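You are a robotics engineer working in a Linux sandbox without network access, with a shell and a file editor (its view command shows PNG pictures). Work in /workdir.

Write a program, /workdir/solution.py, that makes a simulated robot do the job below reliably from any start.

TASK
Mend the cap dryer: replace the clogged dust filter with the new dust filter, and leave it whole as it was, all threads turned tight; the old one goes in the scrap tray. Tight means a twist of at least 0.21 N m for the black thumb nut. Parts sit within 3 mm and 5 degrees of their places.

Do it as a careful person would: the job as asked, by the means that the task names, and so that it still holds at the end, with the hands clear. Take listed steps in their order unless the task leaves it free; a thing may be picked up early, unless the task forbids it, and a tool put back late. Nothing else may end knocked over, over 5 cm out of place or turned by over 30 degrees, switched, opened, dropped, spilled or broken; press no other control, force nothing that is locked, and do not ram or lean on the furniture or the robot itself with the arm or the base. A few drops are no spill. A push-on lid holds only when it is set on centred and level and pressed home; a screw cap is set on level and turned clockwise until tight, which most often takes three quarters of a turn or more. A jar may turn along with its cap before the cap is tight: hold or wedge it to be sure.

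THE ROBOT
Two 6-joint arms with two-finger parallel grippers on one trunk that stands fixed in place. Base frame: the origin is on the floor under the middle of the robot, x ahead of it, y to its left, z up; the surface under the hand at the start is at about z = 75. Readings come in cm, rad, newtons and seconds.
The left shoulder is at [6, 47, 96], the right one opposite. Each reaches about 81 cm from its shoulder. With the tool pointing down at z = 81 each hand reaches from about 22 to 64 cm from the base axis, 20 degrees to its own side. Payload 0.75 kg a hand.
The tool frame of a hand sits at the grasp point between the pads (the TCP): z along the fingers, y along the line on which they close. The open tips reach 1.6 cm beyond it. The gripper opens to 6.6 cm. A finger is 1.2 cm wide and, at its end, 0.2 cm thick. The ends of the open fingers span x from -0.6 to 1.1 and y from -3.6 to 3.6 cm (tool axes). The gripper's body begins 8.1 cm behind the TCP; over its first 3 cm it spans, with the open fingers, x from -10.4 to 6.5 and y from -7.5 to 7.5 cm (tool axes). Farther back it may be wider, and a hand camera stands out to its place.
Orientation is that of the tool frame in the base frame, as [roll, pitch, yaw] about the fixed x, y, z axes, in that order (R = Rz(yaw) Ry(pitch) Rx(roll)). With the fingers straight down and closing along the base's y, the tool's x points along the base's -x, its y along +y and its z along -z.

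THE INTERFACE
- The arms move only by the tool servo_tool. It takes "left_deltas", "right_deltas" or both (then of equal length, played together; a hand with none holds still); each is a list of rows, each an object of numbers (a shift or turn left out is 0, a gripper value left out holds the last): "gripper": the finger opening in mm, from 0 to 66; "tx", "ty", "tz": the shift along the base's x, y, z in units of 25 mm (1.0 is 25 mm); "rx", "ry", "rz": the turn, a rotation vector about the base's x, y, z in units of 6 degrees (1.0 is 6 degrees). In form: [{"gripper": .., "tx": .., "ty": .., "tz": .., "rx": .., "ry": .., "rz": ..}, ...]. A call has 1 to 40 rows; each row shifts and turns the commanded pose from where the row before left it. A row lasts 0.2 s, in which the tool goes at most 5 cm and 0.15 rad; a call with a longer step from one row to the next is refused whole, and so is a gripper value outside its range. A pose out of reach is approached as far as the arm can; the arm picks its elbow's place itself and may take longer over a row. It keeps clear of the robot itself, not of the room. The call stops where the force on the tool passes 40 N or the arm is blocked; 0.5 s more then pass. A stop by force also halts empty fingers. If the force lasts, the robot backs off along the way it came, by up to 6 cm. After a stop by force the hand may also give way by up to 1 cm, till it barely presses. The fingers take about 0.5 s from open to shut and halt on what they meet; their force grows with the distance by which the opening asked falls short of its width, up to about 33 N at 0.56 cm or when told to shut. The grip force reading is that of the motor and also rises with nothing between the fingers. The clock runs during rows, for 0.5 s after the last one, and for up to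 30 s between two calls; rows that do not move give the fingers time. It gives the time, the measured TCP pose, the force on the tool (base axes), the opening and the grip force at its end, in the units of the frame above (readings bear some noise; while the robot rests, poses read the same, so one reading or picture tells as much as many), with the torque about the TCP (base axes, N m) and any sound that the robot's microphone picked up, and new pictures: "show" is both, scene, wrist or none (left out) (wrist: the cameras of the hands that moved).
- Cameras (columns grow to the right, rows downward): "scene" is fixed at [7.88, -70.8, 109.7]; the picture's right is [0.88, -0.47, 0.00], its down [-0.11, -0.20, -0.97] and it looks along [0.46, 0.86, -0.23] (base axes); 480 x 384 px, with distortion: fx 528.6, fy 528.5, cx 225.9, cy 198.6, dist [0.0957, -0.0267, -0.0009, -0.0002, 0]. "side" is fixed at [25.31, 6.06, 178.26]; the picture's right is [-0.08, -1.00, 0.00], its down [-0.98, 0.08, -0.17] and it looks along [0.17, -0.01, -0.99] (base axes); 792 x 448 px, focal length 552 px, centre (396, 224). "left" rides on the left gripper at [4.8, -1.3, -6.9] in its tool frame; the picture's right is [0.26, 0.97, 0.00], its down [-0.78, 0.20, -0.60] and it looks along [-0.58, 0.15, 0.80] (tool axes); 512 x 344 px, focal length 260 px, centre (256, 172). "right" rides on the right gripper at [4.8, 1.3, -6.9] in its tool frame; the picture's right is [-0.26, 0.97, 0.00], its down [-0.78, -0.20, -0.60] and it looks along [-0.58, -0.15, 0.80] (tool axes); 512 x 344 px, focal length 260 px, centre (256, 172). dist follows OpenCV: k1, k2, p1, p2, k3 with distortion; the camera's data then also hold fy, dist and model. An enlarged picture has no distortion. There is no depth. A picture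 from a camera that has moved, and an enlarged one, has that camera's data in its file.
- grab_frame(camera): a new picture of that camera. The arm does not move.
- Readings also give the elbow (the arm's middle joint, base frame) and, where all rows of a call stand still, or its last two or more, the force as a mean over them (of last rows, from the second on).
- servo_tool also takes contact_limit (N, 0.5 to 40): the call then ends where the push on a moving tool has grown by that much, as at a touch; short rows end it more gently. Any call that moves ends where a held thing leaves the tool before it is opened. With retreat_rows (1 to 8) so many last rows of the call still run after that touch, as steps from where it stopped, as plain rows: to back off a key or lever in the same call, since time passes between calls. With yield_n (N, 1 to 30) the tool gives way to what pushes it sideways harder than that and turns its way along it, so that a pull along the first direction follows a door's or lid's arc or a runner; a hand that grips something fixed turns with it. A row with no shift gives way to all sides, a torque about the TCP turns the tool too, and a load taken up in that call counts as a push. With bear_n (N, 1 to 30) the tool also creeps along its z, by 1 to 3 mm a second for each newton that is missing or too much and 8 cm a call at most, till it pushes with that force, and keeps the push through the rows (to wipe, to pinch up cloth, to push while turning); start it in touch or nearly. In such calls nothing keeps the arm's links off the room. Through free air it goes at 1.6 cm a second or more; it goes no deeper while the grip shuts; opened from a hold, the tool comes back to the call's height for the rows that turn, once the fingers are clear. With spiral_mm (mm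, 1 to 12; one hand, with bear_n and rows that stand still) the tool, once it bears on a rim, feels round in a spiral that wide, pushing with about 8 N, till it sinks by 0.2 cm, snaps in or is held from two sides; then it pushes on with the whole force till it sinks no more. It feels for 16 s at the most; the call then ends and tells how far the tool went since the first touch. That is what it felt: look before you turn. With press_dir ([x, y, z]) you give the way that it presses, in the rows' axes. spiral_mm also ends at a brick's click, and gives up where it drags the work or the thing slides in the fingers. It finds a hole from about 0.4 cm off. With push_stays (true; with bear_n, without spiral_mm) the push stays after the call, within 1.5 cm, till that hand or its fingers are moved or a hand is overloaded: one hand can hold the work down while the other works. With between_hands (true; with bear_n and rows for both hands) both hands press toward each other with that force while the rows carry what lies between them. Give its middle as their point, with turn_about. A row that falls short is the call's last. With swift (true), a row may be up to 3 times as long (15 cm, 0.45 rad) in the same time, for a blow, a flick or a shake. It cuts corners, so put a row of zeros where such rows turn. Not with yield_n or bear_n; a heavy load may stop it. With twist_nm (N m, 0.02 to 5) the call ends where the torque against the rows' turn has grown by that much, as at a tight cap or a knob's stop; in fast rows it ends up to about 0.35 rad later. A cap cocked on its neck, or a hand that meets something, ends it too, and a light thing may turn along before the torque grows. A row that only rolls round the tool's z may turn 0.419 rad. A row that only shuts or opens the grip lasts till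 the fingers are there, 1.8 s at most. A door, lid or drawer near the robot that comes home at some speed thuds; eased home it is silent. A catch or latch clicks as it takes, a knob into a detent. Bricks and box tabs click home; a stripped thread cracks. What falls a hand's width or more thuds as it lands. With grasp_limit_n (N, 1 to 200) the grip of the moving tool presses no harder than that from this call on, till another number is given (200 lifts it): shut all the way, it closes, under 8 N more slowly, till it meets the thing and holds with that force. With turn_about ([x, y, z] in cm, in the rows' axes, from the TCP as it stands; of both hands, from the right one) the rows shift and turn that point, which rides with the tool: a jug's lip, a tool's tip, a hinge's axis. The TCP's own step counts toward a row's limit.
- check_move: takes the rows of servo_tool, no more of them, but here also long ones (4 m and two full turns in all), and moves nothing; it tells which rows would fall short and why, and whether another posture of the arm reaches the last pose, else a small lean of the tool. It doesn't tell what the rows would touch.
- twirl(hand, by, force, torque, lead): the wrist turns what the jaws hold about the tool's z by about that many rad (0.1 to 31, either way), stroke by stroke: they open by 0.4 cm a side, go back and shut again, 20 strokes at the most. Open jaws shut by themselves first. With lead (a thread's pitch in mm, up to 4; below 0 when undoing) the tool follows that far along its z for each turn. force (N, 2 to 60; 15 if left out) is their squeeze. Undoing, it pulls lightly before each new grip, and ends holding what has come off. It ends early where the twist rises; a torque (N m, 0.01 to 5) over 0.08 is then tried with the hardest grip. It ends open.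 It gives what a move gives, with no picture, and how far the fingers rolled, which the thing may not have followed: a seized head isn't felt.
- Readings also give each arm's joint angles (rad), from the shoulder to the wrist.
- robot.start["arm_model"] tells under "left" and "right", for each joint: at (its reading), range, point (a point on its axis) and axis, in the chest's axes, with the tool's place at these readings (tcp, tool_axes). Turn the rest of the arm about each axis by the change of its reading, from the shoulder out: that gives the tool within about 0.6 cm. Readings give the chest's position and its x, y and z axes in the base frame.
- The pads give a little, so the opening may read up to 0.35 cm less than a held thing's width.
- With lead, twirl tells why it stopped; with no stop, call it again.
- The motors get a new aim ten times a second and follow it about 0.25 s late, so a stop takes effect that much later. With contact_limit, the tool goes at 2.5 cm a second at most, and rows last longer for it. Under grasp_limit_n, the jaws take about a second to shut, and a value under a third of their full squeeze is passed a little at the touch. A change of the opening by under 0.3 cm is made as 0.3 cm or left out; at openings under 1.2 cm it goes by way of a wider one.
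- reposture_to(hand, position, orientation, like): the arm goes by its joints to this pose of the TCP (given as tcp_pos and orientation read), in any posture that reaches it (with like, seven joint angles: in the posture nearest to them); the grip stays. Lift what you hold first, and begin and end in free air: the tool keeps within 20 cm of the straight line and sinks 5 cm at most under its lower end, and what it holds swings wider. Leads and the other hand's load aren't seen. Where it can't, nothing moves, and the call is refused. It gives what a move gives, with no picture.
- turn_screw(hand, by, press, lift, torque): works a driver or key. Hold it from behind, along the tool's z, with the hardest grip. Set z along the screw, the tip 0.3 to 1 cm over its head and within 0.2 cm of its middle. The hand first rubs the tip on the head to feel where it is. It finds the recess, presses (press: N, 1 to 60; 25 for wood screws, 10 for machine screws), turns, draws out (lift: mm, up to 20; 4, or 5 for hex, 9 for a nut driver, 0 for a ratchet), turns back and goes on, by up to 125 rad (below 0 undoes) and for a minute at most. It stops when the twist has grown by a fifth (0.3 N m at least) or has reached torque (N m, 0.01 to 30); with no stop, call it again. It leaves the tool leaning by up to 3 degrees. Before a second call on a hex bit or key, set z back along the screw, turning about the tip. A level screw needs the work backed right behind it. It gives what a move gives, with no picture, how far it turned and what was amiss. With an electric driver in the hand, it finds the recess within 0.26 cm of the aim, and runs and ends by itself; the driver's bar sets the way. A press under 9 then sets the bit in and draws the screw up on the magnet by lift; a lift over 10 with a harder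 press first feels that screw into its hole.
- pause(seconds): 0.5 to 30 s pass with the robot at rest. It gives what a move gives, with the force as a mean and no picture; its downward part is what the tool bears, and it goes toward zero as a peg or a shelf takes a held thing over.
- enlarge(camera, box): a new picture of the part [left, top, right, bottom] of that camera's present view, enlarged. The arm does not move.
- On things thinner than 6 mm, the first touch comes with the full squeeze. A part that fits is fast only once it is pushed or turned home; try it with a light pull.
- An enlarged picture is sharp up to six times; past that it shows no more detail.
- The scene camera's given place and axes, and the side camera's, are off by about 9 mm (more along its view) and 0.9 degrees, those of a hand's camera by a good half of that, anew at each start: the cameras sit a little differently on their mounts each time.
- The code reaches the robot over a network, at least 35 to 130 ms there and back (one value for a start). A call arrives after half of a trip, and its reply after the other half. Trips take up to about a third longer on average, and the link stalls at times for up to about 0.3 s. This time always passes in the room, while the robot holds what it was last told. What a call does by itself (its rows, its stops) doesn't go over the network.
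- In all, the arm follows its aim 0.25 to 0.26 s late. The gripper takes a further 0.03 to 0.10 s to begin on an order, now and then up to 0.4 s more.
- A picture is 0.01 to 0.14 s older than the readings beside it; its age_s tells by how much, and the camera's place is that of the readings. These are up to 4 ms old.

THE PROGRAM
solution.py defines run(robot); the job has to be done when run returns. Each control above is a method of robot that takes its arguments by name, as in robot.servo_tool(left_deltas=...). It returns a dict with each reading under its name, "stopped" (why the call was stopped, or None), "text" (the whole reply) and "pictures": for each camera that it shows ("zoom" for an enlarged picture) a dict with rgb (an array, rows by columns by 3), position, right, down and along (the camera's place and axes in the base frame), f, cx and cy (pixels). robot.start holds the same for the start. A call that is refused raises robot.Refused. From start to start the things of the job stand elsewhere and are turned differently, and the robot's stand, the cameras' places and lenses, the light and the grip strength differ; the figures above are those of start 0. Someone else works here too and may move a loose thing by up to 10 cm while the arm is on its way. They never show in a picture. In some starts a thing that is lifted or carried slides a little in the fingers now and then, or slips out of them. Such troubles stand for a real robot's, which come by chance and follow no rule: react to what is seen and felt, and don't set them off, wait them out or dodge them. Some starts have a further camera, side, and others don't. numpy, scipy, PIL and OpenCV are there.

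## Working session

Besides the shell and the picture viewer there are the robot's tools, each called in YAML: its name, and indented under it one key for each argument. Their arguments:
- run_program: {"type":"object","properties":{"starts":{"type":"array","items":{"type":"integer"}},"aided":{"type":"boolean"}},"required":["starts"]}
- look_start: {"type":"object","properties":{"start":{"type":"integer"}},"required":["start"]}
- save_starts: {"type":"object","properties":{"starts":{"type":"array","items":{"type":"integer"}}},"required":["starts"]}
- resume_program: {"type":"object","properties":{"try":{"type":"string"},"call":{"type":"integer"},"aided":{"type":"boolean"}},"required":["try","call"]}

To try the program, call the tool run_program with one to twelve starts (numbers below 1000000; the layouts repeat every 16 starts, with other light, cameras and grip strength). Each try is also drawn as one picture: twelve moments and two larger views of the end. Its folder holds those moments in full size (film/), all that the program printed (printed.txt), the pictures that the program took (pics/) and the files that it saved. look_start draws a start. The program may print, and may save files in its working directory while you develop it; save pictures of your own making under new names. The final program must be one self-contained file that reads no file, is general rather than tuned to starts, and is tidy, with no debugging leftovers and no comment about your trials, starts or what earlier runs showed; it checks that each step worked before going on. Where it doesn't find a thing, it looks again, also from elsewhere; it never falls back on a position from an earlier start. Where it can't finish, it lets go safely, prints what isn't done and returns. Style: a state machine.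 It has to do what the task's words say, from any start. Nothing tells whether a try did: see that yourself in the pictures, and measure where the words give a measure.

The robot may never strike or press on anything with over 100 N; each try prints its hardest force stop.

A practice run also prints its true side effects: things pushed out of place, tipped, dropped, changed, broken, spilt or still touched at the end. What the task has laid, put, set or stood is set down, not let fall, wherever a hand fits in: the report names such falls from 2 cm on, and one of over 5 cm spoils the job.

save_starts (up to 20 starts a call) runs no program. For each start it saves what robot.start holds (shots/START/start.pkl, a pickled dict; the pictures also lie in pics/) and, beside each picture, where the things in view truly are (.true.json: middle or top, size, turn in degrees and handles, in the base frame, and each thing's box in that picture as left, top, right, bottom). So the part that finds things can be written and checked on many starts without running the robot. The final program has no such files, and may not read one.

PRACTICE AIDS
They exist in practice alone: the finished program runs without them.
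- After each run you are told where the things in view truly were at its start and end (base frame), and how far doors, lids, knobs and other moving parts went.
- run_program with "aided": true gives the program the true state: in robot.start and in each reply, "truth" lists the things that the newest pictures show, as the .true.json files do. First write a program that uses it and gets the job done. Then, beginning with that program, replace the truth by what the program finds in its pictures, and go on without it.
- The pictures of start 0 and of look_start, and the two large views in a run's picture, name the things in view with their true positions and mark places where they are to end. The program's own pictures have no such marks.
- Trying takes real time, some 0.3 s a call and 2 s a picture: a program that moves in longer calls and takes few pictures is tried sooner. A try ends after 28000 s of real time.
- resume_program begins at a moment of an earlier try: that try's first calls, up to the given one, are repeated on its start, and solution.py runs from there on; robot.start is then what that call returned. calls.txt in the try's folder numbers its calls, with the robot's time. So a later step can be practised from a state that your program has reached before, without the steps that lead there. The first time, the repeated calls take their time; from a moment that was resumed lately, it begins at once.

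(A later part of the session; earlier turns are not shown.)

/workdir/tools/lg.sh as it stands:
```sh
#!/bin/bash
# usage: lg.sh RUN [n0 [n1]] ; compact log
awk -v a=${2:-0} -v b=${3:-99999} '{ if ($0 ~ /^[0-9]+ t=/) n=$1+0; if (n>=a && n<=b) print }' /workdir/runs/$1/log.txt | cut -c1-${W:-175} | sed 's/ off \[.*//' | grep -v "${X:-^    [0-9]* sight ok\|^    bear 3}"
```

View /workdir/runs/038_start17/film.png

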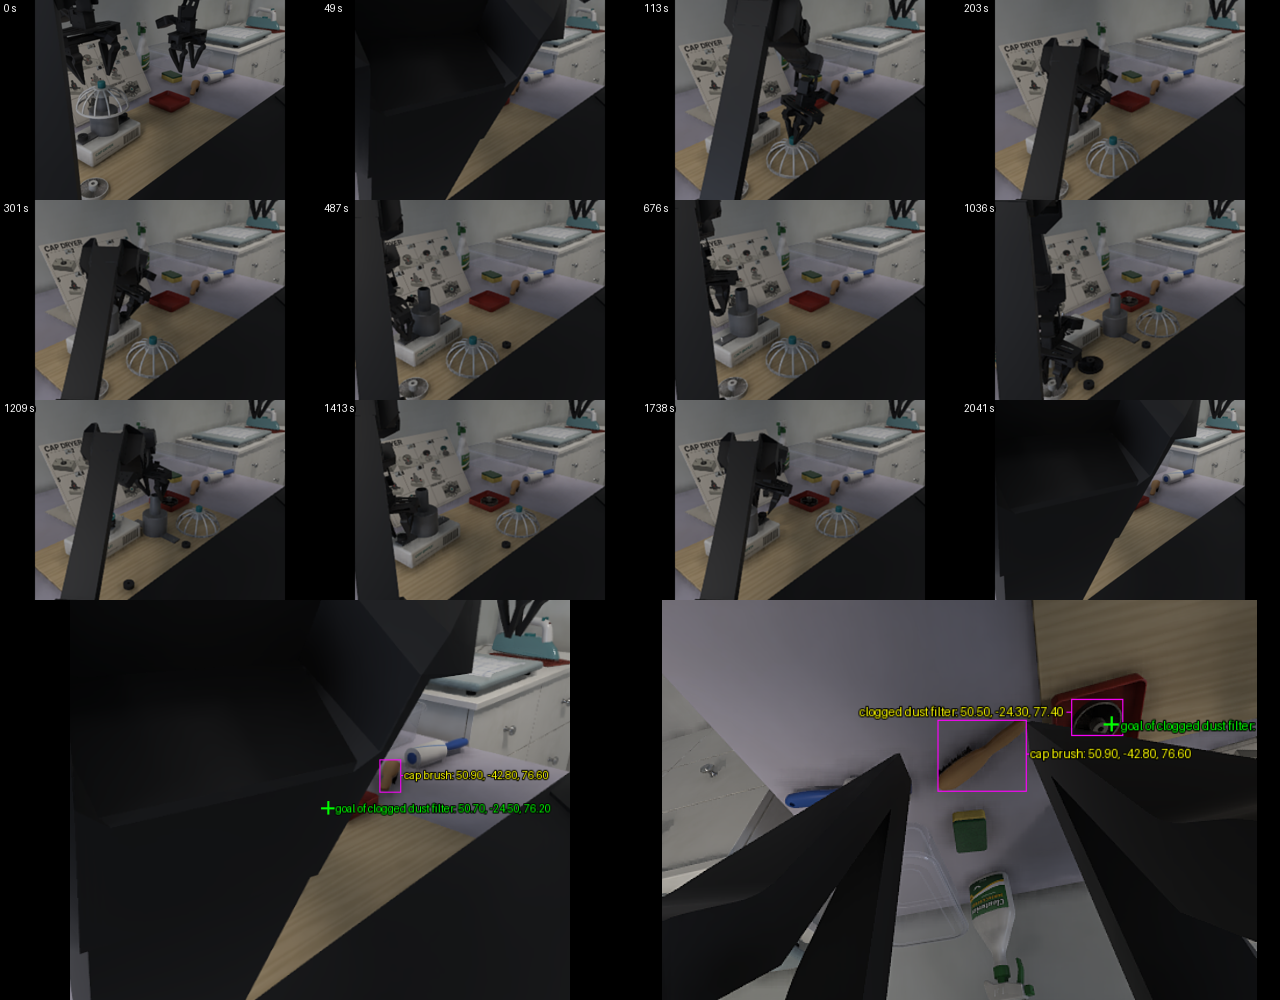

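```bash
cd /workdir && awk '$1>=747 && $1<=845' runs/038_start17/rows.txt | cut -c1-215
```

```text
747 1562.0 l 34 [-0.    0.03 -0.2   0.16  0.05  0.15] 38.0 {'grasp_limit_n': 8.0} | [44.58, 21.61, 83.68] F [3.1, -1.2, 1.2] M [0.04, 0.25, 0.05] w 3.78 q [0.517, 0.536, 0.0, 1.573, 0.175, 1.045, 2.573] 
748 1562.8 l 1 [0. 0. 0. 0. 0. 0.]   | [44.57, 21.6, 83.67] F [1.9, -0.5, 0.6] M [-0.01, 0.06, 0.01] w 3.78 q [0.517, 0.536, 0.0, 1.573, 0.175, 1.044, 2.573] 
750 1565.7 l 1 [-0.08 -0.01  0.81 -0.59 -0.51 -0.28]   | [44.39, 21.62, 83.56] F [11.0, -6.7, -3.9] M [0.13, 0.09, -0.05] w 3.78 q [0.517, 0.534, 0.0, 1.58, 0.18, 1.045, 2.564] 
751 1566.5 l 1 [-0.02  0.06  0.13  0.07 -0.12  0.08]   | [44.36, 21.62, 83.66] F [8.1, -5.2, -4.5] M [-0.03, -0.18, 0.02] w 3.78 q [0.517, 0.531, 0.0, 1.581, 0.18, 1.044, 2.562] 
752 1567.2 l 1 [-0.02  0.16  0.01 -0.07 -0.17  0.2 ]   | [44.3, 21.64, 83.72] F [11.2, -6.3, -3.6] M [0.15, 0.16, -0.12] w 3.78 q [0.517, 0.527, 0.0, 1.585, 0.18, 1.044, 2.562] 
753 1568.0 l 1 [-0.21  0.29 -0.62  0.5   0.96  0.16]   | [44.04, 21.85, 83.54] F [8.6, -4.8, -0.7] M [-0.02, 0.16, 0.0] w 3.78 q [0.517, 0.527, 0.0, 1.595, 0.178, 1.04, 2.567] 
754 1568.9 l 2 [ 0.    0.    0.   -0.6  -0.86 -6.79]   | [44.07, 21.97, 83.53] F [4.3, -3.1, -2.7] M [-0.03, -0.2, 0.02] w 3.78 q [0.515, 0.525, 0.0, 1.595, 0.178, 1.042, 2.452] 
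755 1569.9 l 1 [0. 0. 0. 0. 0. 0.] 0.0 {'grasp_limit_n': 40.0} | [44.09, 22.02, 83.52] F [2.8, -2.7, -0.4] M [0.39, -0.13, -0.03] w 2.77 q [0.513, 0.525, 0.0, 1.595, 0.18, 1.042, 2.445] 
756 1570.7 l 1 [ 0.    0.    0.   -0.25 -0.36 -2.83]   | [44.1, 22.03, 83.52] F [8.5, -4.6, -0.2] M [0.31, 0.14, 0.19] w 2.73 q [0.513, 0.525, 0.0, 1.597, 0.18, 1.042, 2.429] 
757 1571.4 l 1 [ 0.    0.    0.   -0.26 -0.36 -2.83]   | [44.1, 22.07, 83.52] F [3.4, -2.8, 0.3] M [0.06, -0.18, 0.27] w 2.69 q [0.511, 0.525, 0.0, 1.597, 0.18, 1.042, 2.368] 
758 1572.2 l 1 [ 0.    0.    0.   -0.26 -0.36 -2.83]   | [44.07, 22.16, 83.49] F [1.2, -0.7, 0.4] M [0.08, -0.25, 0.0] w 2.65 q [0.508, 0.525, 0.0, 1.597, 0.185, 1.047, 2.286] 
759 1572.9 l 1 [ 0.    0.    0.   -0.27 -0.37 -2.83]   | [44.07, 22.2, 83.47] F [4.8, -2.1, 0.1] M [0.15, 0.06, 0.13] w 2.61 q [0.508, 0.525, 0.0, 1.597, 0.183, 1.045, 2.257] 
760 1573.7 l 1 [0. 0. 0. 0. 0. 0.] 38.0 {'grasp_limit_n': 40.0} | [44.06, 22.21, 83.48] F [1.8, -0.4, -2.8] M [-0.14, -0.19, 0.09] w 3.82 q [0.508, 0.525, 0.0, 1.597, 0.183, 1.047, 2.244] 
761 1574.5 l 1 [0. 0. 0. 0. 0. 0.]   | [44.06, 22.21, 83.49] F [1.4, -0.5, -2.6] M [-0.11, -0.19, 0.05] w 3.82 q [0.508, 0.525, 0.0, 1.597, 0.183, 1.047, 2.244] 
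763 1577.8 l 4 [ 0.13 -0.45 -0.21  1.72  1.98 17.72]   | [44.09, 21.84, 83.65] F [-6.1, 3.9, 0.5] M [-0.07, 0.04, 0.03] w 3.82 q [0.518, 0.525, 0.0, 1.592, 0.175, 1.044, 2.566] 
764 1578.6 l 1 [ 0.14 -0.09 -0.01 -0.17  0.07  0.51]   | [44.19, 21.72, 83.67] F [-7.6, 3.5, 1.1] M [0.06, 0.22, -0.05] w 3.82 q [0.52, 0.525, 0.0, 1.59, 0.175, 1.042, 2.573] 
765 1579.3 l 1 [0. 0. 0. 0. 0. 0.]   | [44.21, 21.71, 83.68] F [-5.1, 3.5, 0.5] M [0.0, 0.12, -0.02] w 3.82 q [0.52, 0.525, 0.0, 1.59, 0.175, 1.042, 2.573] 
767 1582.1 l 1 [-0.02  0.1   0.61 -0.61 -0.61  0.19]   | [44.18, 21.51, 83.73] F [4.6, -3.0, -2.9] M [0.13, 0.08, -0.06] w 3.82 q [0.52, 0.525, 0.0, 1.588, 0.183, 1.04, 2.574] 
768 1582.9 l 1 [-0.04  0.32 -0.19  0.31  0.13 -0.09]   | [44.28, 21.67, 83.74] F [4.7, -3.5, -1.4] M [0.0, -0.06, 0.04] w 3.82 q [0.517, 0.525, 0.0, 1.588, 0.183, 1.04, 2.567] 
769 1583.8 l 2 [ 0.    0.    0.   -0.56 -0.92 -6.79]   | [44.24, 21.83, 83.69] F [8.1, -4.5, -1.9] M [0.1, 0.08, -0.09] w 3.82 q [0.515, 0.525, 0.0, 1.592, 0.182, 1.04, 2.447] 
770 1584.8 l 1 [0. 0. 0. 0. 0. 0.] 0.0 {'grasp_limit_n': 40.0} | [44.2, 21.8, 83.7] F [5.2, -4.5, 0.1] M [0.04, 0.01, -0.07] w 2.77 q [0.515, 0.525, 0.0, 1.592, 0.183, 1.04, 2.445] 
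771 1585.6 l 1 [ 0.    0.    0.   -0.24 -0.38 -2.83]   | [44.2, 21.8, 83.7] F [4.6, -3.6, 0.5] M [0.25, -0.1, 0.26] w 2.73 q [0.515, 0.524, 0.0, 1.592, 0.183, 1.04, 2.426] 
772 1586.3 l 1 [ 0.    0.    0.   -0.24 -0.38 -2.83]   | [44.21, 21.8, 83.69] F [8.1, -4.8, 0.3] M [0.26, -0.11, 0.13] w 2.69 q [0.513, 0.524, 0.0, 1.593, 0.188, 1.038, 2.363] 
773 1587.1 l 1 [ 0.    0.    0.   -0.24 -0.39 -2.83]   | [44.2, 21.82, 83.69] F [8.0, -5.9, -0.1] M [0.27, -0.08, 0.12] w 2.69 q [0.511, 0.524, 0.0, 1.595, 0.19, 1.037, 2.307] 
774 1588.0 l 1 [ 0.    0.    0.   -0.24 -0.4  -2.83]   | [44.2, 21.79, 83.7] F [6.0, -4.3, -0.6] M [0.09, -0.04, 0.0] w 2.61 q [0.511, 0.524, 0.0, 1.595, 0.192, 1.037, 2.241] 
775 1588.8 l 1 [0. 0. 0. 0. 0. 0.] 38.0 {'grasp_limit_n': 40.0} | [44.21, 21.83, 83.7] F [7.1, -4.5, -2.7] M [-0.07, -0.13, 0.09] w 3.78 q [0.511, 0.524, 0.0, 1.595, 0.192, 1.037, 2.241] 
776 1589.6 l 1 [0. 0. 0. 0. 0. 0.]   | [44.2, 21.84, 83.71] F [6.9, -3.9, -2.7] M [-0.09, -0.13, 0.05] w 3.78 q [0.511, 0.524, 0.0, 1.595, 0.192, 1.037, 2.241] 
778 1592.8 l 4 [-0.14  0.   -0.73  2.67  3.22 18.05]   | [44.05, 22.12, 83.59] F [-6.2, 3.6, 2.3] M [-0.08, 0.02, 0.06] w 3.78 q [0.515, 0.524, 0.0, 1.597, 0.169, 1.045, 2.576] 
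779 1593.6 l 1 [ 0.26 -0.39  0.11 -0.68 -0.43 -0.28]   | [44.31, 21.78, 83.65] F [-4.9, 2.5, 1.4] M [0.16, 0.17, -0.03] w 3.78 q [0.515, 0.527, 0.0, 1.588, 0.178, 1.04, 2.571] 
780 1594.3 l 1 [0. 0. 0. 0. 0. 0.]   | [44.32, 21.76, 83.65] F [-3.4, 3.0, 2.6] M [0.13, 0.14, -0.07] w 3.78 q [0.515, 0.527, 0.0, 1.588, 0.178, 1.038, 2.571] 
782 1597.1 l 1 [-0.05  0.12  0.98 -0.4  -0.86 -0.03]   | [44.28, 21.78, 83.71] F [11.2, -6.5, -3.8] M [0.13, 0.12, -0.02] w 3.78 q [0.517, 0.525, 0.0, 1.59, 0.178, 1.04, 2.564] 
783 1597.9 l 1 [-0.18  0.11 -0.43  0.3   0.52  0.34]   | [44.26, 21.79, 83.74] F [8.4, -4.5, -0.7] M [0.08, 0.2, -0.04] w 3.78 q [0.517, 0.524, 0.0, 1.592, 0.178, 1.04, 2.569] 
784 1598.8 l 2 [ 0.    0.    0.   -0.56 -0.89 -6.79]   | [44.16, 21.84, 83.68] F [8.4, -5.1, -2.8] M [0.12, 0.05, -0.05] w 3.78 q [0.517, 0.524, 0.0, 1.593, 0.178, 1.04, 2.454] 
785 1599.8 l 1 [0. 0. 0. 0. 0. 0.] 0.0 {'grasp_limit_n': 40.0} | [44.16, 21.85, 83.68] F [6.0, -3.9, 0.2] M [0.11, 0.12, 0.03] w 2.77 q [0.517, 0.524, 0.0, 1.595, 0.178, 1.04, 2.454] 
786 1600.6 l 1 [ 0.    0.    0.   -0.24 -0.37 -2.83]   | [44.17, 21.85, 83.67] F [2.7, -2.7, 0.1] M [0.15, -0.18, 0.24] w 2.77 q [0.515, 0.522, 0.0, 1.595, 0.18, 1.038, 2.435] 
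787 1601.4 l 1 [ 0.    0.    0.   -0.24 -0.37 -2.83]   | [44.16, 21.89, 83.68] F [0.5, 0.4, -0.6] M [0.03, -0.22, 0.29] w 2.73 q [0.515, 0.522, 0.0, 1.595, 0.18, 1.038, 2.377] 
788 1602.1 l 1 [ 0.    0.    0.   -0.24 -0.36 -2.83]   | [44.15, 21.91, 83.67] F [1.5, -1.3, 0.3] M [0.02, -0.23, 0.25] w 2.69 q [0.515, 0.522, 0.0, 1.595, 0.18, 1.038, 2.323] 
789 1602.9 l 1 [ 0.    0.    0.   -0.24 -0.37 -2.83]   | [44.16, 21.93, 83.67] F [3.1, -1.8, -0.3] M [0.09, -0.2, 0.2] w 2.65 q [0.513, 0.522, 0.0, 1.595, 0.178, 1.04, 2.271] 
790 1603.7 l 1 [ 0.    0.    0.   -0.24 -0.37 -2.83]   | [44.16, 21.96, 83.68] F [-0.3, 0.5, -0.2] M [0.16, -0.4, 0.1] w 2.61 q [0.511, 0.522, 0.0, 1.597, 0.183, 1.04, 2.208] 
791 1604.6 l 1 [0. 0. 0. 0. 0. 0.] 38.0 {'grasp_limit_n': 40.0} | [44.13, 21.95, 83.7] F [-1.4, 0.3, -2.2] M [-0.1, -0.19, 0.06] w 3.78 q [0.511, 0.522, 0.0, 1.595, 0.183, 1.042, 2.203] 
792 1605.4 l 1 [0. 0. 0. 0. 0. 0.]   | [44.13, 21.94, 83.71] F [-1.6, 0.1, -2.8] M [-0.12, -0.1, 0.06] w 3.78 q [0.511, 0.522, 0.0, 1.595, 0.183, 1.042, 2.203] 
794 1608.7 l 4 [-0.07 -0.17 -0.63  2.37  3.36 20.44]   | [43.99, 21.74, 83.61] F [-8.3, 4.4, 1.2] M [-0.06, -0.14, 0.01] w 3.78 q [0.52, 0.525, 0.0, 1.592, 0.176, 1.045, 2.566] 
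795 1609.5 l 1 [ 0.35 -0.07  0.45 -0.47 -0.65  0.78]   | [44.13, 21.67, 83.65] F [-2.2, 1.2, -0.7] M [0.15, 0.16, -0.11] w 3.78 q [0.52, 0.527, 0.0, 1.59, 0.176, 1.04, 2.578] 
796 1610.2 l 1 [ 0.07  0.07  0.12 -0.13  0.02 -0.06]   | [44.15, 21.66, 83.66] F [-4.3, 2.3, -1.0] M [0.1, 0.04, -0.09] w 3.78 q [0.52, 0.527, 0.0, 1.59, 0.176, 1.04, 2.578] 
797 1611.0 l 1 [0. 0. 0. 0. 0. 0.]   | [44.24, 21.66, 83.68] F [-5.0, 3.1, -0.8] M [0.02, -0.09, -0.03] w 3.78 q [0.52, 0.527, 0.0, 1.588, 0.176, 1.04, 2.578] 
799 1613.8 l 1 [ 0.01  0.19  0.57 -0.46 -0.66  0.  ]   | [44.31, 21.74, 83.73] F [5.0, -3.3, -5.7] M [-0.06, -0.22, 0.02] w 3.78 q [0.517, 0.527, 0.0, 1.587, 0.176, 1.042, 2.573] 
800 1614.6 l 1 [-0.18  0.05 -0.11 -0.04  0.14  0.05]   | [44.27, 21.82, 83.7] F [11.2, -6.6, -3.7] M [0.15, 0.19, -0.06] w 3.78 q [0.517, 0.525, 0.0, 1.59, 0.176, 1.04, 2.571] 
801 1615.5 l 2 [ 0.    0.    0.   -0.55 -0.88 -6.8 ]   | [44.24, 21.72, 83.75] F [8.6, -5.8, -4.4] M [0.03, -0.1, 0.01] w 3.78 q [0.515, 0.522, 0.0, 1.595, 0.183, 1.035, 2.454] 
802 1616.5 l 1 [0. 0. 0. 0. 0. 0.] 0.0 {'grasp_limit_n': 40.0} | [44.24, 21.75, 83.75] F [10.7, -6.9, 0.0] M [0.18, 0.14, -0.06] w 2.77 q [0.515, 0.52, 0.0, 1.595, 0.185, 1.033, 2.447] 
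803 1617.3 l 1 [ 0.    0.    0.   -0.23 -0.39 -2.83]   | [44.23, 21.76, 83.76] F [4.8, -4.4, -0.9] M [0.14, -0.33, 0.26] w 2.77 q [0.515, 0.52, 0.0, 1.595, 0.187, 1.035, 2.428] 
804 1618.0 l 1 [ 0.    0.    0.   -0.23 -0.39 -2.83]   | [44.21, 21.8, 83.79] F [7.6, -6.7, 0.4] M [0.21, -0.28, 0.19] w 2.73 q [0.513, 0.52, 0.0, 1.597, 0.19, 1.035, 2.368] 
805 1618.8 l 1 [ 0.    0.    0.   -0.24 -0.4  -2.83]   | [44.21, 21.81, 83.8] F [8.4, -5.4, -0.3] M [0.2, -0.25, 0.11] w 2.69 q [0.511, 0.52, 0.0, 1.597, 0.192, 1.035, 2.309] 
806 1619.6 l 1 [ 0.    0.    0.   -0.24 -0.41 -2.83]   | [44.22, 21.76, 83.81] F [10.8, -6.6, 0.8] M [0.31, -0.02, -0.03] w 2.61 q [0.511, 0.52, 0.0, 1.597, 0.195, 1.033, 2.238] 
807 1620.5 l 1 [0. 0. 0. 0. 0. 0.] 38.0 {'grasp_limit_n': 40.0} | [44.16, 21.81, 83.83] F [3.6, -2.2, -3.9] M [-0.15, -0.16, 0.06] w 3.78 q [0.51, 0.52, 0.0, 1.597, 0.195, 1.037, 2.238] 
808 1621.3 l 1 [0. 0. 0. 0. 0. 0.]   | [44.16, 21.81, 83.84] F [3.5, -2.8, -4.2] M [-0.18, -0.14, 0.08] w 3.78 q [0.51, 0.518, 0.0, 1.597, 0.195, 1.038, 2.238] 
810 1624.0 l 4 [-0.15  0.06 -1.03  3.04  3.46 18.1 ]   | [44.11, 22.13, 83.62] F [-8.2, 4.1, 0.9] M [-0.07, -0.17, 0.0] w 3.78 q [0.513, 0.524, 0.0, 1.595, 0.173, 1.045, 2.573] 
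811 1624.8 l 1 [ 0.17 -0.41  0.08 -0.53 -0.4  -0.33]   | [44.2, 21.79, 83.58] F [-8.6, 5.2, 1.4] M [-0.02, 0.12, 0.01] w 3.78 q [0.518, 0.527, 0.0, 1.59, 0.173, 1.04, 2.578] 
812 1625.5 l 1 [ 0.17 -0.04  0.81 -0.64 -0.62  0.02]   | [44.16, 21.64, 83.61] F [-1.9, 1.0, -3.6] M [-0.02, -0.21, -0.04] w 3.78 q [0.518, 0.529, 0.0, 1.587, 0.182, 1.042, 2.569] 
813 1626.3 l 1 [0. 0. 0. 0. 0. 0.]   | [44.15, 21.65, 83.63] F [0.1, -0.5, -3.2] M [0.0, -0.22, -0.04] w 3.78 q [0.518, 0.529, 0.0, 1.587, 0.182, 1.044, 2.569] 
815 1629.1 l 1 [-0.01  0.05 -0.05  0.16 -0.19  0.05]   | [44.34, 21.66, 83.66] F [5.1, -2.6, -1.9] M [0.02, 0.23, 0.03] w 3.78 q [0.518, 0.529, 0.0, 1.585, 0.178, 1.04, 2.569] 
816 1629.8 l 1 [-0.19  0.05 -0.12  0.2   0.53  0.21]   | [44.35, 21.66, 83.67] F [7.6, -4.2, -1.7] M [0.04, 0.15, -0.04] w 3.78 q [0.518, 0.527, 0.0, 1.587, 0.176, 1.038, 2.574] 
817 1630.6 l 1 [-0.07  0.03 -0.03  0.06  0.15 -0.23]   | [44.16, 21.73, 83.64] F [2.9, -1.6, -2.1] M [0.04, -0.1, -0.08] w 3.78 q [0.518, 0.527, 0.0, 1.587, 0.178, 1.047, 2.574] 
818 1631.5 l 1 [ 0.09  0.1   0.38 -0.35 -0.72  0.02]   | [44.2, 21.75, 83.75] F [10.7, -7.4, -3.7] M [0.03, 0.23, 0.03] w 3.78 q [0.518, 0.522, 0.0, 1.595, 0.178, 1.035, 2.573] 
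819 1632.2 l 1 [-0.24  0.15 -0.96  0.6   1.31 -0.17]   | [44.08, 21.81, 83.73] F [-3.7, 1.9, 1.8] M [-0.11, -0.18, 0.01] w 3.78 q [0.517, 0.522, 0.0, 1.595, 0.178, 1.042, 2.566] 
820 1633.2 l 2 [ 0.    0.    0.   -0.58 -0.89 -6.79]   | [44.13, 21.79, 83.73] F [1.4, -1.0, 2.3] M [0.09, 0.2, -0.02] w 3.78 q [0.517, 0.522, 0.0, 1.595, 0.182, 1.038, 2.447] 
821 1634.2 l 1 [0. 0. 0. 0. 0. 0.] 0.0 {'grasp_limit_n': 40.0} | [44.14, 21.84, 83.73] F [-6.5, 3.6, -0.3] M [0.12, -0.57, 0.13] w 2.77 q [0.515, 0.522, 0.0, 1.595, 0.182, 1.04, 2.447] 
822 1635.0 l 1 [ 0.    0.    0.   -0.24 -0.37 -2.83]   | [44.12, 21.86, 83.72] F [-3.9, 1.8, 0.6] M [0.11, -0.18, 0.31] w 2.77 q [0.515, 0.522, 0.0, 1.595, 0.183, 1.042, 2.428] 
823 1635.8 l 1 [ 0.    0.    0.   -0.24 -0.38 -2.83]   | [44.13, 21.88, 83.72] F [1.0, -0.5, 2.3] M [0.24, 0.12, 0.21] w 2.73 q [0.515, 0.522, 0.0, 1.595, 0.183, 1.042, 2.375] 
824 1636.7 l 1 [ 0.    0.    0.   -0.25 -0.37 -2.83]   | [44.15, 21.87, 83.72] F [-0.3, -0.2, 2.2] M [0.25, -0.14, 0.13] w 2.69 q [0.513, 0.522, 0.0, 1.595, 0.183, 1.04, 2.316] 
825 1637.5 l 1 [ 0.    0.    0.   -0.25 -0.38 -2.83]   | [44.13, 21.91, 83.71] F [-7.4, 4.4, 1.3] M [0.0, -0.21, 0.25] w 2.65 q [0.513, 0.522, 0.0, 1.595, 0.183, 1.042, 2.265] 
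826 1638.3 l 1 [ 0.    0.    0.   -0.25 -0.38 -2.83]   | [44.14, 21.93, 83.71] F [-0.9, 0.0, 2.0] M [0.37, -0.01, 0.01] w 2.61 q [0.511, 0.524, 0.0, 1.595, 0.187, 1.042, 2.201] 
827 1639.2 l 1 [0. 0. 0. 0. 0. 0.] 38.0 {'grasp_limit_n': 40.0} | [44.12, 21.88, 83.71] F [-0.3, 0.1, 2.4] M [0.12, 0.04, -0.11] w 3.82 q [0.511, 0.524, 0.0, 1.595, 0.19, 1.042, 2.187] 
828 1640.0 l 1 [0. 0. 0. 0. 0. 0.]   | [44.12, 21.89, 83.7] F [0.0, -0.2, 2.5] M [0.14, 0.09, -0.06] w 3.82 q [0.511, 0.524, 0.0, 1.595, 0.19, 1.042, 2.187] 
830 1643.1 l 4 [ 0.19 -0.22  0.05  2.35  2.26 21.13]   | [44.21, 21.85, 83.68] F [-8.5, 4.6, 1.5] M [-0.05, -0.19, 0.01] w 3.82 q [0.52, 0.527, 0.0, 1.588, 0.164, 1.045, 2.58] 
831 1643.9 l 1 [ 0.01 -0.02  0.31 -0.77  0.    0.2 ]   | [44.26, 21.71, 83.71] F [-2.1, 0.9, -0.4] M [0.21, 0.11, -0.11] w 3.82 q [0.52, 0.529, 0.0, 1.581, 0.169, 1.049, 2.581] 
832 1644.7 l 1 [0. 0. 0. 0. 0. 0.]   | [44.26, 21.71, 83.71] F [-1.1, 0.8, -0.1] M [0.14, 0.15, -0.08] w 3.82 q [0.52, 0.529, 0.0, 1.581, 0.169, 1.049, 2.581] 
834 1647.5 l 1 [-0.01  0.06  0.48 -0.88 -0.67  0.04]   | [44.19, 21.72, 83.47] F [10.6, -6.3, -3.5] M [0.17, 0.15, -0.04] w 3.82 q [0.517, 0.529, 0.0, 1.592, 0.185, 1.037, 2.564] 
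835 1648.3 l 1 [-0.16  0.08  0.17  0.42  0.06  0.02]   | [44.17, 21.7, 83.78] F [9.2, -5.8, -4.9] M [-0.06, -0.2, 0.0] w 3.82 q [0.517, 0.522, 0.0, 1.595, 0.185, 1.037, 2.567] 
836 1649.3 l 2 [ 0.    0.    0.   -0.55 -0.94 -6.79]   | [44.12, 21.75, 83.84] F [8.7, -5.8, -3.6] M [0.12, 0.02, -0.02] w 3.82 q [0.517, 0.52, 0.0, 1.595, 0.185, 1.04, 2.456] 
837 1650.2 l 1 [0. 0. 0. 0. 0. 0.] 0.0 {'grasp_limit_n': 40.0} | [44.1, 21.79, 83.82] F [7.7, -4.7, 0.3] M [0.21, 0.13, -0.07] w 2.77 q [0.515, 0.52, 0.0, 1.597, 0.185, 1.04, 2.452] 
838 1651.2 l 1 [ 0.    0.    0.   -0.24 -0.38 -2.83]   | [44.1, 21.8, 83.81] F [8.2, -5.2, -0.8] M [0.22, -0.29, 0.25] w 2.77 q [0.513, 0.52, 0.0, 1.599, 0.188, 1.038, 2.435] 
839 1652.0 l 1 [ 0.    0.    0.   -0.24 -0.4  -2.83]   | [44.09, 21.83, 83.8] F [7.3, -5.1, -0.4] M [0.14, 0.02, 0.32] w 2.73 q [0.513, 0.518, 0.0, 1.599, 0.188, 1.038, 2.386] 
840 1652.7 l 1 [ 0.    0.    0.   -0.24 -0.39 -2.83]   | [44.09, 21.84, 83.81] F [5.4, -3.6, 0.5] M [0.16, -0.38, 0.21] w 2.69 q [0.513, 0.518, 0.0, 1.599, 0.19, 1.04, 2.32] 
841 1653.5 l 1 [ 0.    0.    0.   -0.25 -0.39 -2.83]   | [44.1, 21.86, 83.82] F [7.5, -4.7, 0.2] M [0.25, -0.06, 0.11] w 2.65 q [0.511, 0.518, 0.0, 1.599, 0.192, 1.04, 2.264] 
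842 1654.3 l 1 [ 0.    0.    0.   -0.25 -0.4  -2.83]   | [44.1, 21.83, 83.83] F [8.7, -4.2, -0.6] M [0.3, -0.05, -0.09] w 2.57 q [0.511, 0.518, 0.0, 1.599, 0.194, 1.038, 2.189] 
843 1655.2 l 1 [0. 0. 0. 0. 0. 0.] 38.0 {'grasp_limit_n': 40.0} | [44.08, 21.84, 83.85] F [3.4, -1.9, -3.7] M [-0.13, -0.17, 0.06] w 3.78 q [0.511, 0.518, 0.0, 1.599, 0.194, 1.04, 2.196] 
844 1656.0 l 1 [0. 0. 0. 0. 0. 0.]   | [44.08, 21.85, 83.85] F [3.5, -2.2, -4.9] M [-0.15, -0.17, 0.04] w 3.78 q [0.511, 0.518, 0.0, 1.599, 0.194, 1.04, 2.196] 
```

```bash
cd /workdir && X='^    [0-9]* sight ok\|^    bear \|inspect_hold\|find_loose\|CHOOSE\|genexpr\|GRASP\|LIFT\|CARRY\|PLAN\|RELEASE\|wind \[-*0.8\]' W=170 tools/lg.sh 038_start27
```

```text
0 t=0 real=0 SURVEY dome cage 
    mount 0.92 [-0.61  0.17  0.51] [-0.4  0.3  0.4]
    12 find_dryer 0.82/240 [ 0.63 -0.53  0.38] [-1.4 -2.  -5.2] at [53.19 14.51 76.18] tilt 3.2 0.9s
    12 find_dryer 0.80/236 [-0.44  0.52  0.39] [1.2 1.3 4.7] at [53.22 14.46 76.19] tilt 3.4 0.8s
    12 find_dryer 0.24/67 [ 0.19 -0.08  0.24] [-0.4 -0.3 -0.9] at [55.69 13.85 76.04] tilt 9.6 0.8s
    mount 0.97 [-0.26  0.21 -0.71] [ 0.1  0.  -0.3]
    28 sight FAILED 1.00/12 tool rel [0. 0. 0.] [0. 0. 0.] dryer [51.86 16.92 75.77] 67.9
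29 t=64 real=48 APPROACH dome cage left -> BOARD lean 10
50 t=100 real=82 SET_DOWN dome cage 
    pressed [ 0.04 -0.24 -0.42] [-1.1 -0.8 -0.3] part in dryer [-19.83   9.72   0.1 ] F [ 2.  -3.7  6.2] 4.4s
60 t=112 real=95 UNSCREW first thumb nut 
    strokes left lean 8
    wind [-0.4  3.  40.   0. ]  out 0.19 rise 0.00 nut-axis [ 0.07 -0.05 -0.78] [0.03 0.05 0.11] droop 0.31 t 147 [48.9, 8.9, 82.5] -52.0 
128 t=330 real=283 DRAW_OFF first thumb nut 
    wind [-0.8  1. ] {'play': 0.3, 'keep_hold': True} out 5.81 rise 0.57 nut-axis [-0.56  0.1   0.6 ] [-0.14 -0.31 -0.03] droop 0.60 t 339 [48.5, 8.2, 83.1] 138.0 
    138 hangs True rise 1.10 ['0.66/53 d=0.99', '0.78/63 d=0.96', '0.79/64 d=0.96'] Fz -10.4
140 t=347 real=305 DRAW_OFF first thumb nut 
    wind [-0.8  1. ] {'play': 0.3, 'keep_hold': True} out 5.94 rise 0.49 nut-axis [-0.48  0.35  0.53] [-0.34 -0.33 -0.12] droop 0.60 t 356 [48.4, 8.1, 83.1] -177.0 
    151 hangs True rise 1.36 ['0.75/60 d=1.16', '0.73/60 d=1.11', '0.73/60 d=1.10'] Fz -9.2
153 t=365 real=330 DRAW_OFF first thumb nut 
    wind [-0.8  1. ] {'play': 0.3, 'keep_hold': True} out 6.06 rise 0.43 nut-axis [-0.62  0.44  0.46] [-0.13 -0.24 -0.25] droop 0.60 t 374 [48.2, 7.9, 83.1] -132.0 
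    163 hangs True rise 0.97 ['0.81/64 d=0.71', '0.81/63 d=0.70', '0.87/61 d=0.89'] Fz -6.5
165 t=382 real=351 DRAW_OFF first thumb nut 
    wind [-0.8  1. ] {'play': 0.3, 'keep_hold': True} out 6.19 rise 0.46 nut-axis [ 0.09  0.39 -0.08] [-0.33 -0.16  0.  ] droop 0.60 t 388 [48.1, 7.8, 83.1] -86.0 
    173 hangs False rise 0.98 ['0.82/71 d=-0.23', '0.69/59 d=0.04', '0.69/60 d=0.13'] Fz -1.7
    176 hangs False rise 2.01 ['0.76/66 d=-0.23', '0.54/48 d=0.40', '0.42/38 d=0.73'] Fz -3.5
182 t=407 real=381 SET_DOWN first thumb nut 
    pressed [ 0.17 -0.12 -0.62] [-0.3 -0.  -0. ] part in dryer [-8.23 16.1  -0.02] F [-3.6  5.2  7.2] 4.4s
192 t=418 real=393 UNSCREW second thumb nut 
    strokes left lean 8
    wind [-0.4  3.  40.   0. ]  out 0.19 rise 0.00 nut-axis [ 0.01 -0.13  0.09] [-0.04  0.06 -0.15] droop 0.23 t 462 [54.9, 22.8, 82.5] -52.0 
    ! call 255 stopped in row 30 (left hand): the held thing left the tool; the commanded pose is now the measured one []
275 t=674 real=654 DRAW_OFF second thumb nut 
    wind [-0.8  1. ] {'play': 0.3, 'keep_hold': True} out 5.81 rise 0.52 nut-axis [-0.41  0.05  0.15] [-0.41  0.05  0.15] droop -0.09 t 680 [53.7, 24.9, 83.2] 63.0 
    282 hangs False rise 0.98 ['0.75/54 d=0.13', '0.70/52 d=0.12', '0.62/48 d=0.11'] Fz -6.4
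    285 hangs False rise 2.55 ['0.63/51 d=-0.21', '0.36/32 d=0.53', '0.42/22 d=2.34'] Fz -6.4
292 t=704 real=684 SET_DOWN second thumb nut 
    pressed [ 0.2  -0.14 -0.44] [-0.5 -0.3  0.2] part in dryer [ 5.67 20.75  0.02] F [-1.5  0.4  7.5] 4.5s
302 t=715 real=699 MAKE_ROOM air hood 
304 t=732 real=712 APPROACH dome cage right -> BOARD lean 10
322 t=763 real=740 SET_DOWN dome cage 
    pressed [ 0.03 -0.03 -0.5 ] [ 0.  -0.3  0. ] part in dryer [-40.79   2.9    0.13] F [2.2 1.  6.3] 4.5s
334 t=785 real=761 APPROACH air hood left -> BOARD lean 5
357 t=830 real=795 SET_DOWN air hood 
    pressed [-0.02  0.01 -0.69] [-0.1 -0.1 -0.2] part in dryer [-15.42  11.96   0.11] F [ 1.8 -1.1  5.8] 4.4s
367 t=842 real=809 APPROACH filter guard left -> BOARD lean 0
388 t=887 real=837 SET_DOWN filter guard 
    pressed [ 0.05 -0.17 -0.75] [-0.4 -0.  -0.2] part in dryer [-26.4   10.47   0.04] F [-2.6  4.1  6.9] 4.5s
398 t=898 real=851 APPROACH charcoal filter left -> BOARD lean 5
421 t=936 real=880 SET_DOWN charcoal filter 
    pressed [ 0.23 -0.1  -0.52] [-0.  -0.5 -0.1] part in dryer [ 8.24 10.61 -0.01] F [-1.4  0.8  8. ] 4.4s
431 t=948 real=895 MAKE_ROOM clogged dust filter 
431 t=948 real=900 APPROACH air hood left -> BOARD lean 5
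454 t=988 real=931 SET_DOWN air hood 
    pressed [ 0.01 -0.02 -0.91] [-0.2 -0.1 -0.1] part in dryer [-15.59  12.     0.05] F [-2.2  3.1  6.2] 4.4s
464 t=1000 real=944 MAKE_ROOM clogged dust filter 
465 t=1010 real=951 APPROACH filter guard right -> BOARD lean 5
485 t=1035 real=969 SET_DOWN filter guard 
    pressed [ 0.02  0.12 -0.83] [ 0.2 -0.2 -0. ] part in dryer [-24.87   1.56   0.22] F [2.4 2.9 6.5] 4.5s
496 t=1054 real=985 APPROACH clogged dust filter left -> BOARD lean 5
516 t=1084 real=1011 SET_DOWN clogged dust filter 
    pressed [ 0.14 -0.27 -0.74] [-0.9 -0.6 -0. ] part in dryer [-26.57  10.24   0.12] F [ 1.  -1.8  6.2] 4.4s
528 t=1104 real=1027 APPROACH clogged dust filter right -> TRAY lean 10
548 t=1130 real=1045 SET_DOWN clogged dust filter 
551 t=1133 real=1049 SET_DOWN clogged dust filter 
557 t=1139 real=1055 RECOVER clogged dust filter !!!!!! the tray has moved
562 t=1145 real=1061 SET_DOWN clogged dust filter 
    pressed [ 0.2   0.11 -0.07] [ 0.3 -0.5 -0. ] part in dryer [-30.77 -13.51   0.7 ] F [-12.9  -7.    6.5] 3.0s
575 t=1165 real=1078 APPROACH new dust filter left -> DRYER lean 5
593 t=1191 real=1098 SEAT new dust filter 
    steer [-0.12 -0.14 -0.4 ] [0.3 0.1 0.2] -> [-0.02 -0.03 -0.18] [ 0.1  0.2 -0.1] 2
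    pressed [-0.   -0.08 -6.19] [-0.3 -0.6 -0.5] part in dryer [-0.05 -0.06  5.49] F [ 5.8 -3.3  6.2] 15.5s
614 t=1219 real=1131 APPROACH charcoal filter left -> DRYER lean 10
635 t=1253 real=1155 SEAT charcoal filter 
    steer [ 0.15 -0.06 -0.44] [ 0.1  0.1 -0.1] -> [ 0.04  0.01 -0.54] [ 0.2  0.4 -0.1] 2
    pressed [ 0.39 -0.24 -0.58] [-0.9 -1.5 -0.7] part in dryer [-0.17 -0.48 11.47] F [-1.1  0.2  7.8] 4.4s
    ! call 646 stopped in row 8 (left hand): it sank and bears again, or is held from two sides; the commanded pose is now the measured one []
    pressed [-0.45  0.28 -3.46] [-0.3 -0.5  0.6] part in dryer [-0.02 -0.    8.01] F [-1.9  0.3  2.4] 11.0s
651 t=1281 real=1185 APPROACH filter guard left -> DRYER lean 25
676 t=1322 real=1213 SEAT filter guard 
    steer [-0.06  0.05 -0.42] [0.2 0.2 0.1] -> [-0.03 -0.02 -0.34] [-0.1 -0.   0.1] 1
    pressed [ 0.03 -0.03 -1.83] [-0.  -0.5 -0.2] part in dryer [ 0.02 -0.07 10.01] F [-4.   4.1  5.6] 6.7s
695 t=1344 real=1240 APPROACH air hood left -> DRYER lean 5
717 t=1384 real=1269 SEAT air hood 
    726 sight FAILED 1.00/17 tool rel [0. 0. 0.] [0. 0. 0.] dryer [50.88 17.43 75.83] 73.8
    steer [-0.04  0.09 -0.76] [0.3 0.3 0. ] -> [-0.03  0.08 -0.99] [0.3 0.3 0. ] 5
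    pressed [ 0.1  -0.04 -2.77] [-0.3 -0.7 -0.1] part in dryer [-0.11 -0.32  5.43] F [ 4.7 -3.1 13.9] 6.6s
741 t=1413 real=1298 APPROACH second thumb nut left -> DRYER lean 5
764 t=1446 real=1322 SEAT second thumb nut 
    steer [ 0.1   0.14 -0.33] [ 0.1 -0.1 -0.1] -> [ 0.03  0.02 -0.18] [0.2 0.1 0.5] 3
    ! call 777 stopped in row 8 (left hand): it sank and bears again, or is held from two sides; the commanded pose is now the measured one []
    pressed [-0.17  0.07 -0.84] [-0.5 -1.1  0.3] part in dryer [8.18 0.17 6.55] F [ 2.1 -0.6  1.5] 6.7s
782 t=1468 real=1347 SCREW second thumb nut 
    strokes left lean 8
    wind [0.8 1. ] {'play': 0.0} out 6.08 rise 0.62 nut-axis [-0.02  0.08 -0.11] [-0.02  0.08 -0.11] droop 0.18 t 1501 [53.6, 24.9, 83.1] -9.0 
841 t=1700 real=1539 TIGHTEN second thumb nut 
    wrench () 0.16535571219583942
    wrench () 0.35225120705070356
882 t=1743 real=1585 APPROACH first thumb nut left -> DRYER lean 5
906 t=1783 real=1610 SEAT first thumb nut 
    steer [-0.23  0.13 -0.86] [ 0.3  0.2 -0.4] -> [-0.09  0.04 -0.24] [-0.5 -0.3 -0. ] 5
    ! call 921 stopped in row 8 (left hand): it sank and bears again, or is held from two sides; the commanded pose is now the measured one []
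    pressed [-0.14  0.1  -0.79] [-0.1  0.2 -0.1] part in dryer [-8.16  0.06  6.65] F [ 2.6 -2.   1.5] 4.6s
926 t=1804 real=1632 SCREW first thumb nut 
    strokes left lean 8
    wind [0.8 1. ] {'play': 0.0} out 6.08 rise 0.62 nut-axis [0.   0.12 0.15] [-0.02 -0.07 -0.  ] droop 0.48 t 1842 [48.9, 9.4, 83.1] 30.0 
1002 t=2048 real=1836 TIGHTEN first thumb nut 
    wrench () 0.32060466818007305
1023 t=2077 real=1868 APPROACH dome cage right -> BOARD lean 0
1042 t=2104 real=1891 SET_DOWN dome cage 
    pressed [ 0.17  0.19 -0.72] [ 1.2 -0.7 -0. ] part in dryer [-22.22   7.77   0.05] F [7.  9.  7.2] 4.4s
1053 t=2125 real=1906 APPROACH dome cage left -> DRYER lean 10
1072 t=2153 real=1931 SEAT dome cage 
    steer [-0.04 -0.04 -0.46] [-0.1  0.   0.1] -> [-0.04 -0.04 -0.46] [-0.1  0.   0.1] 0
    pressed [ 0.11 -0.04 -2.23] [-0.1 -0.1 -0.1] part in dryer [ 0.04 -0.17 13.43] F [ 2.  -0.9  3.5] 4.4s
    steer [-0.17  0.04  1.76] [0.  0.2 0.1] -> [-0.03 -0.03  1.74] [ 0.1 -0.1  0.2] 3
1096 t=2184 real=1969 FINISH  
The new dust filter is in, the dryer is whole with both nuts tight, and the old filter is in the tray.
```

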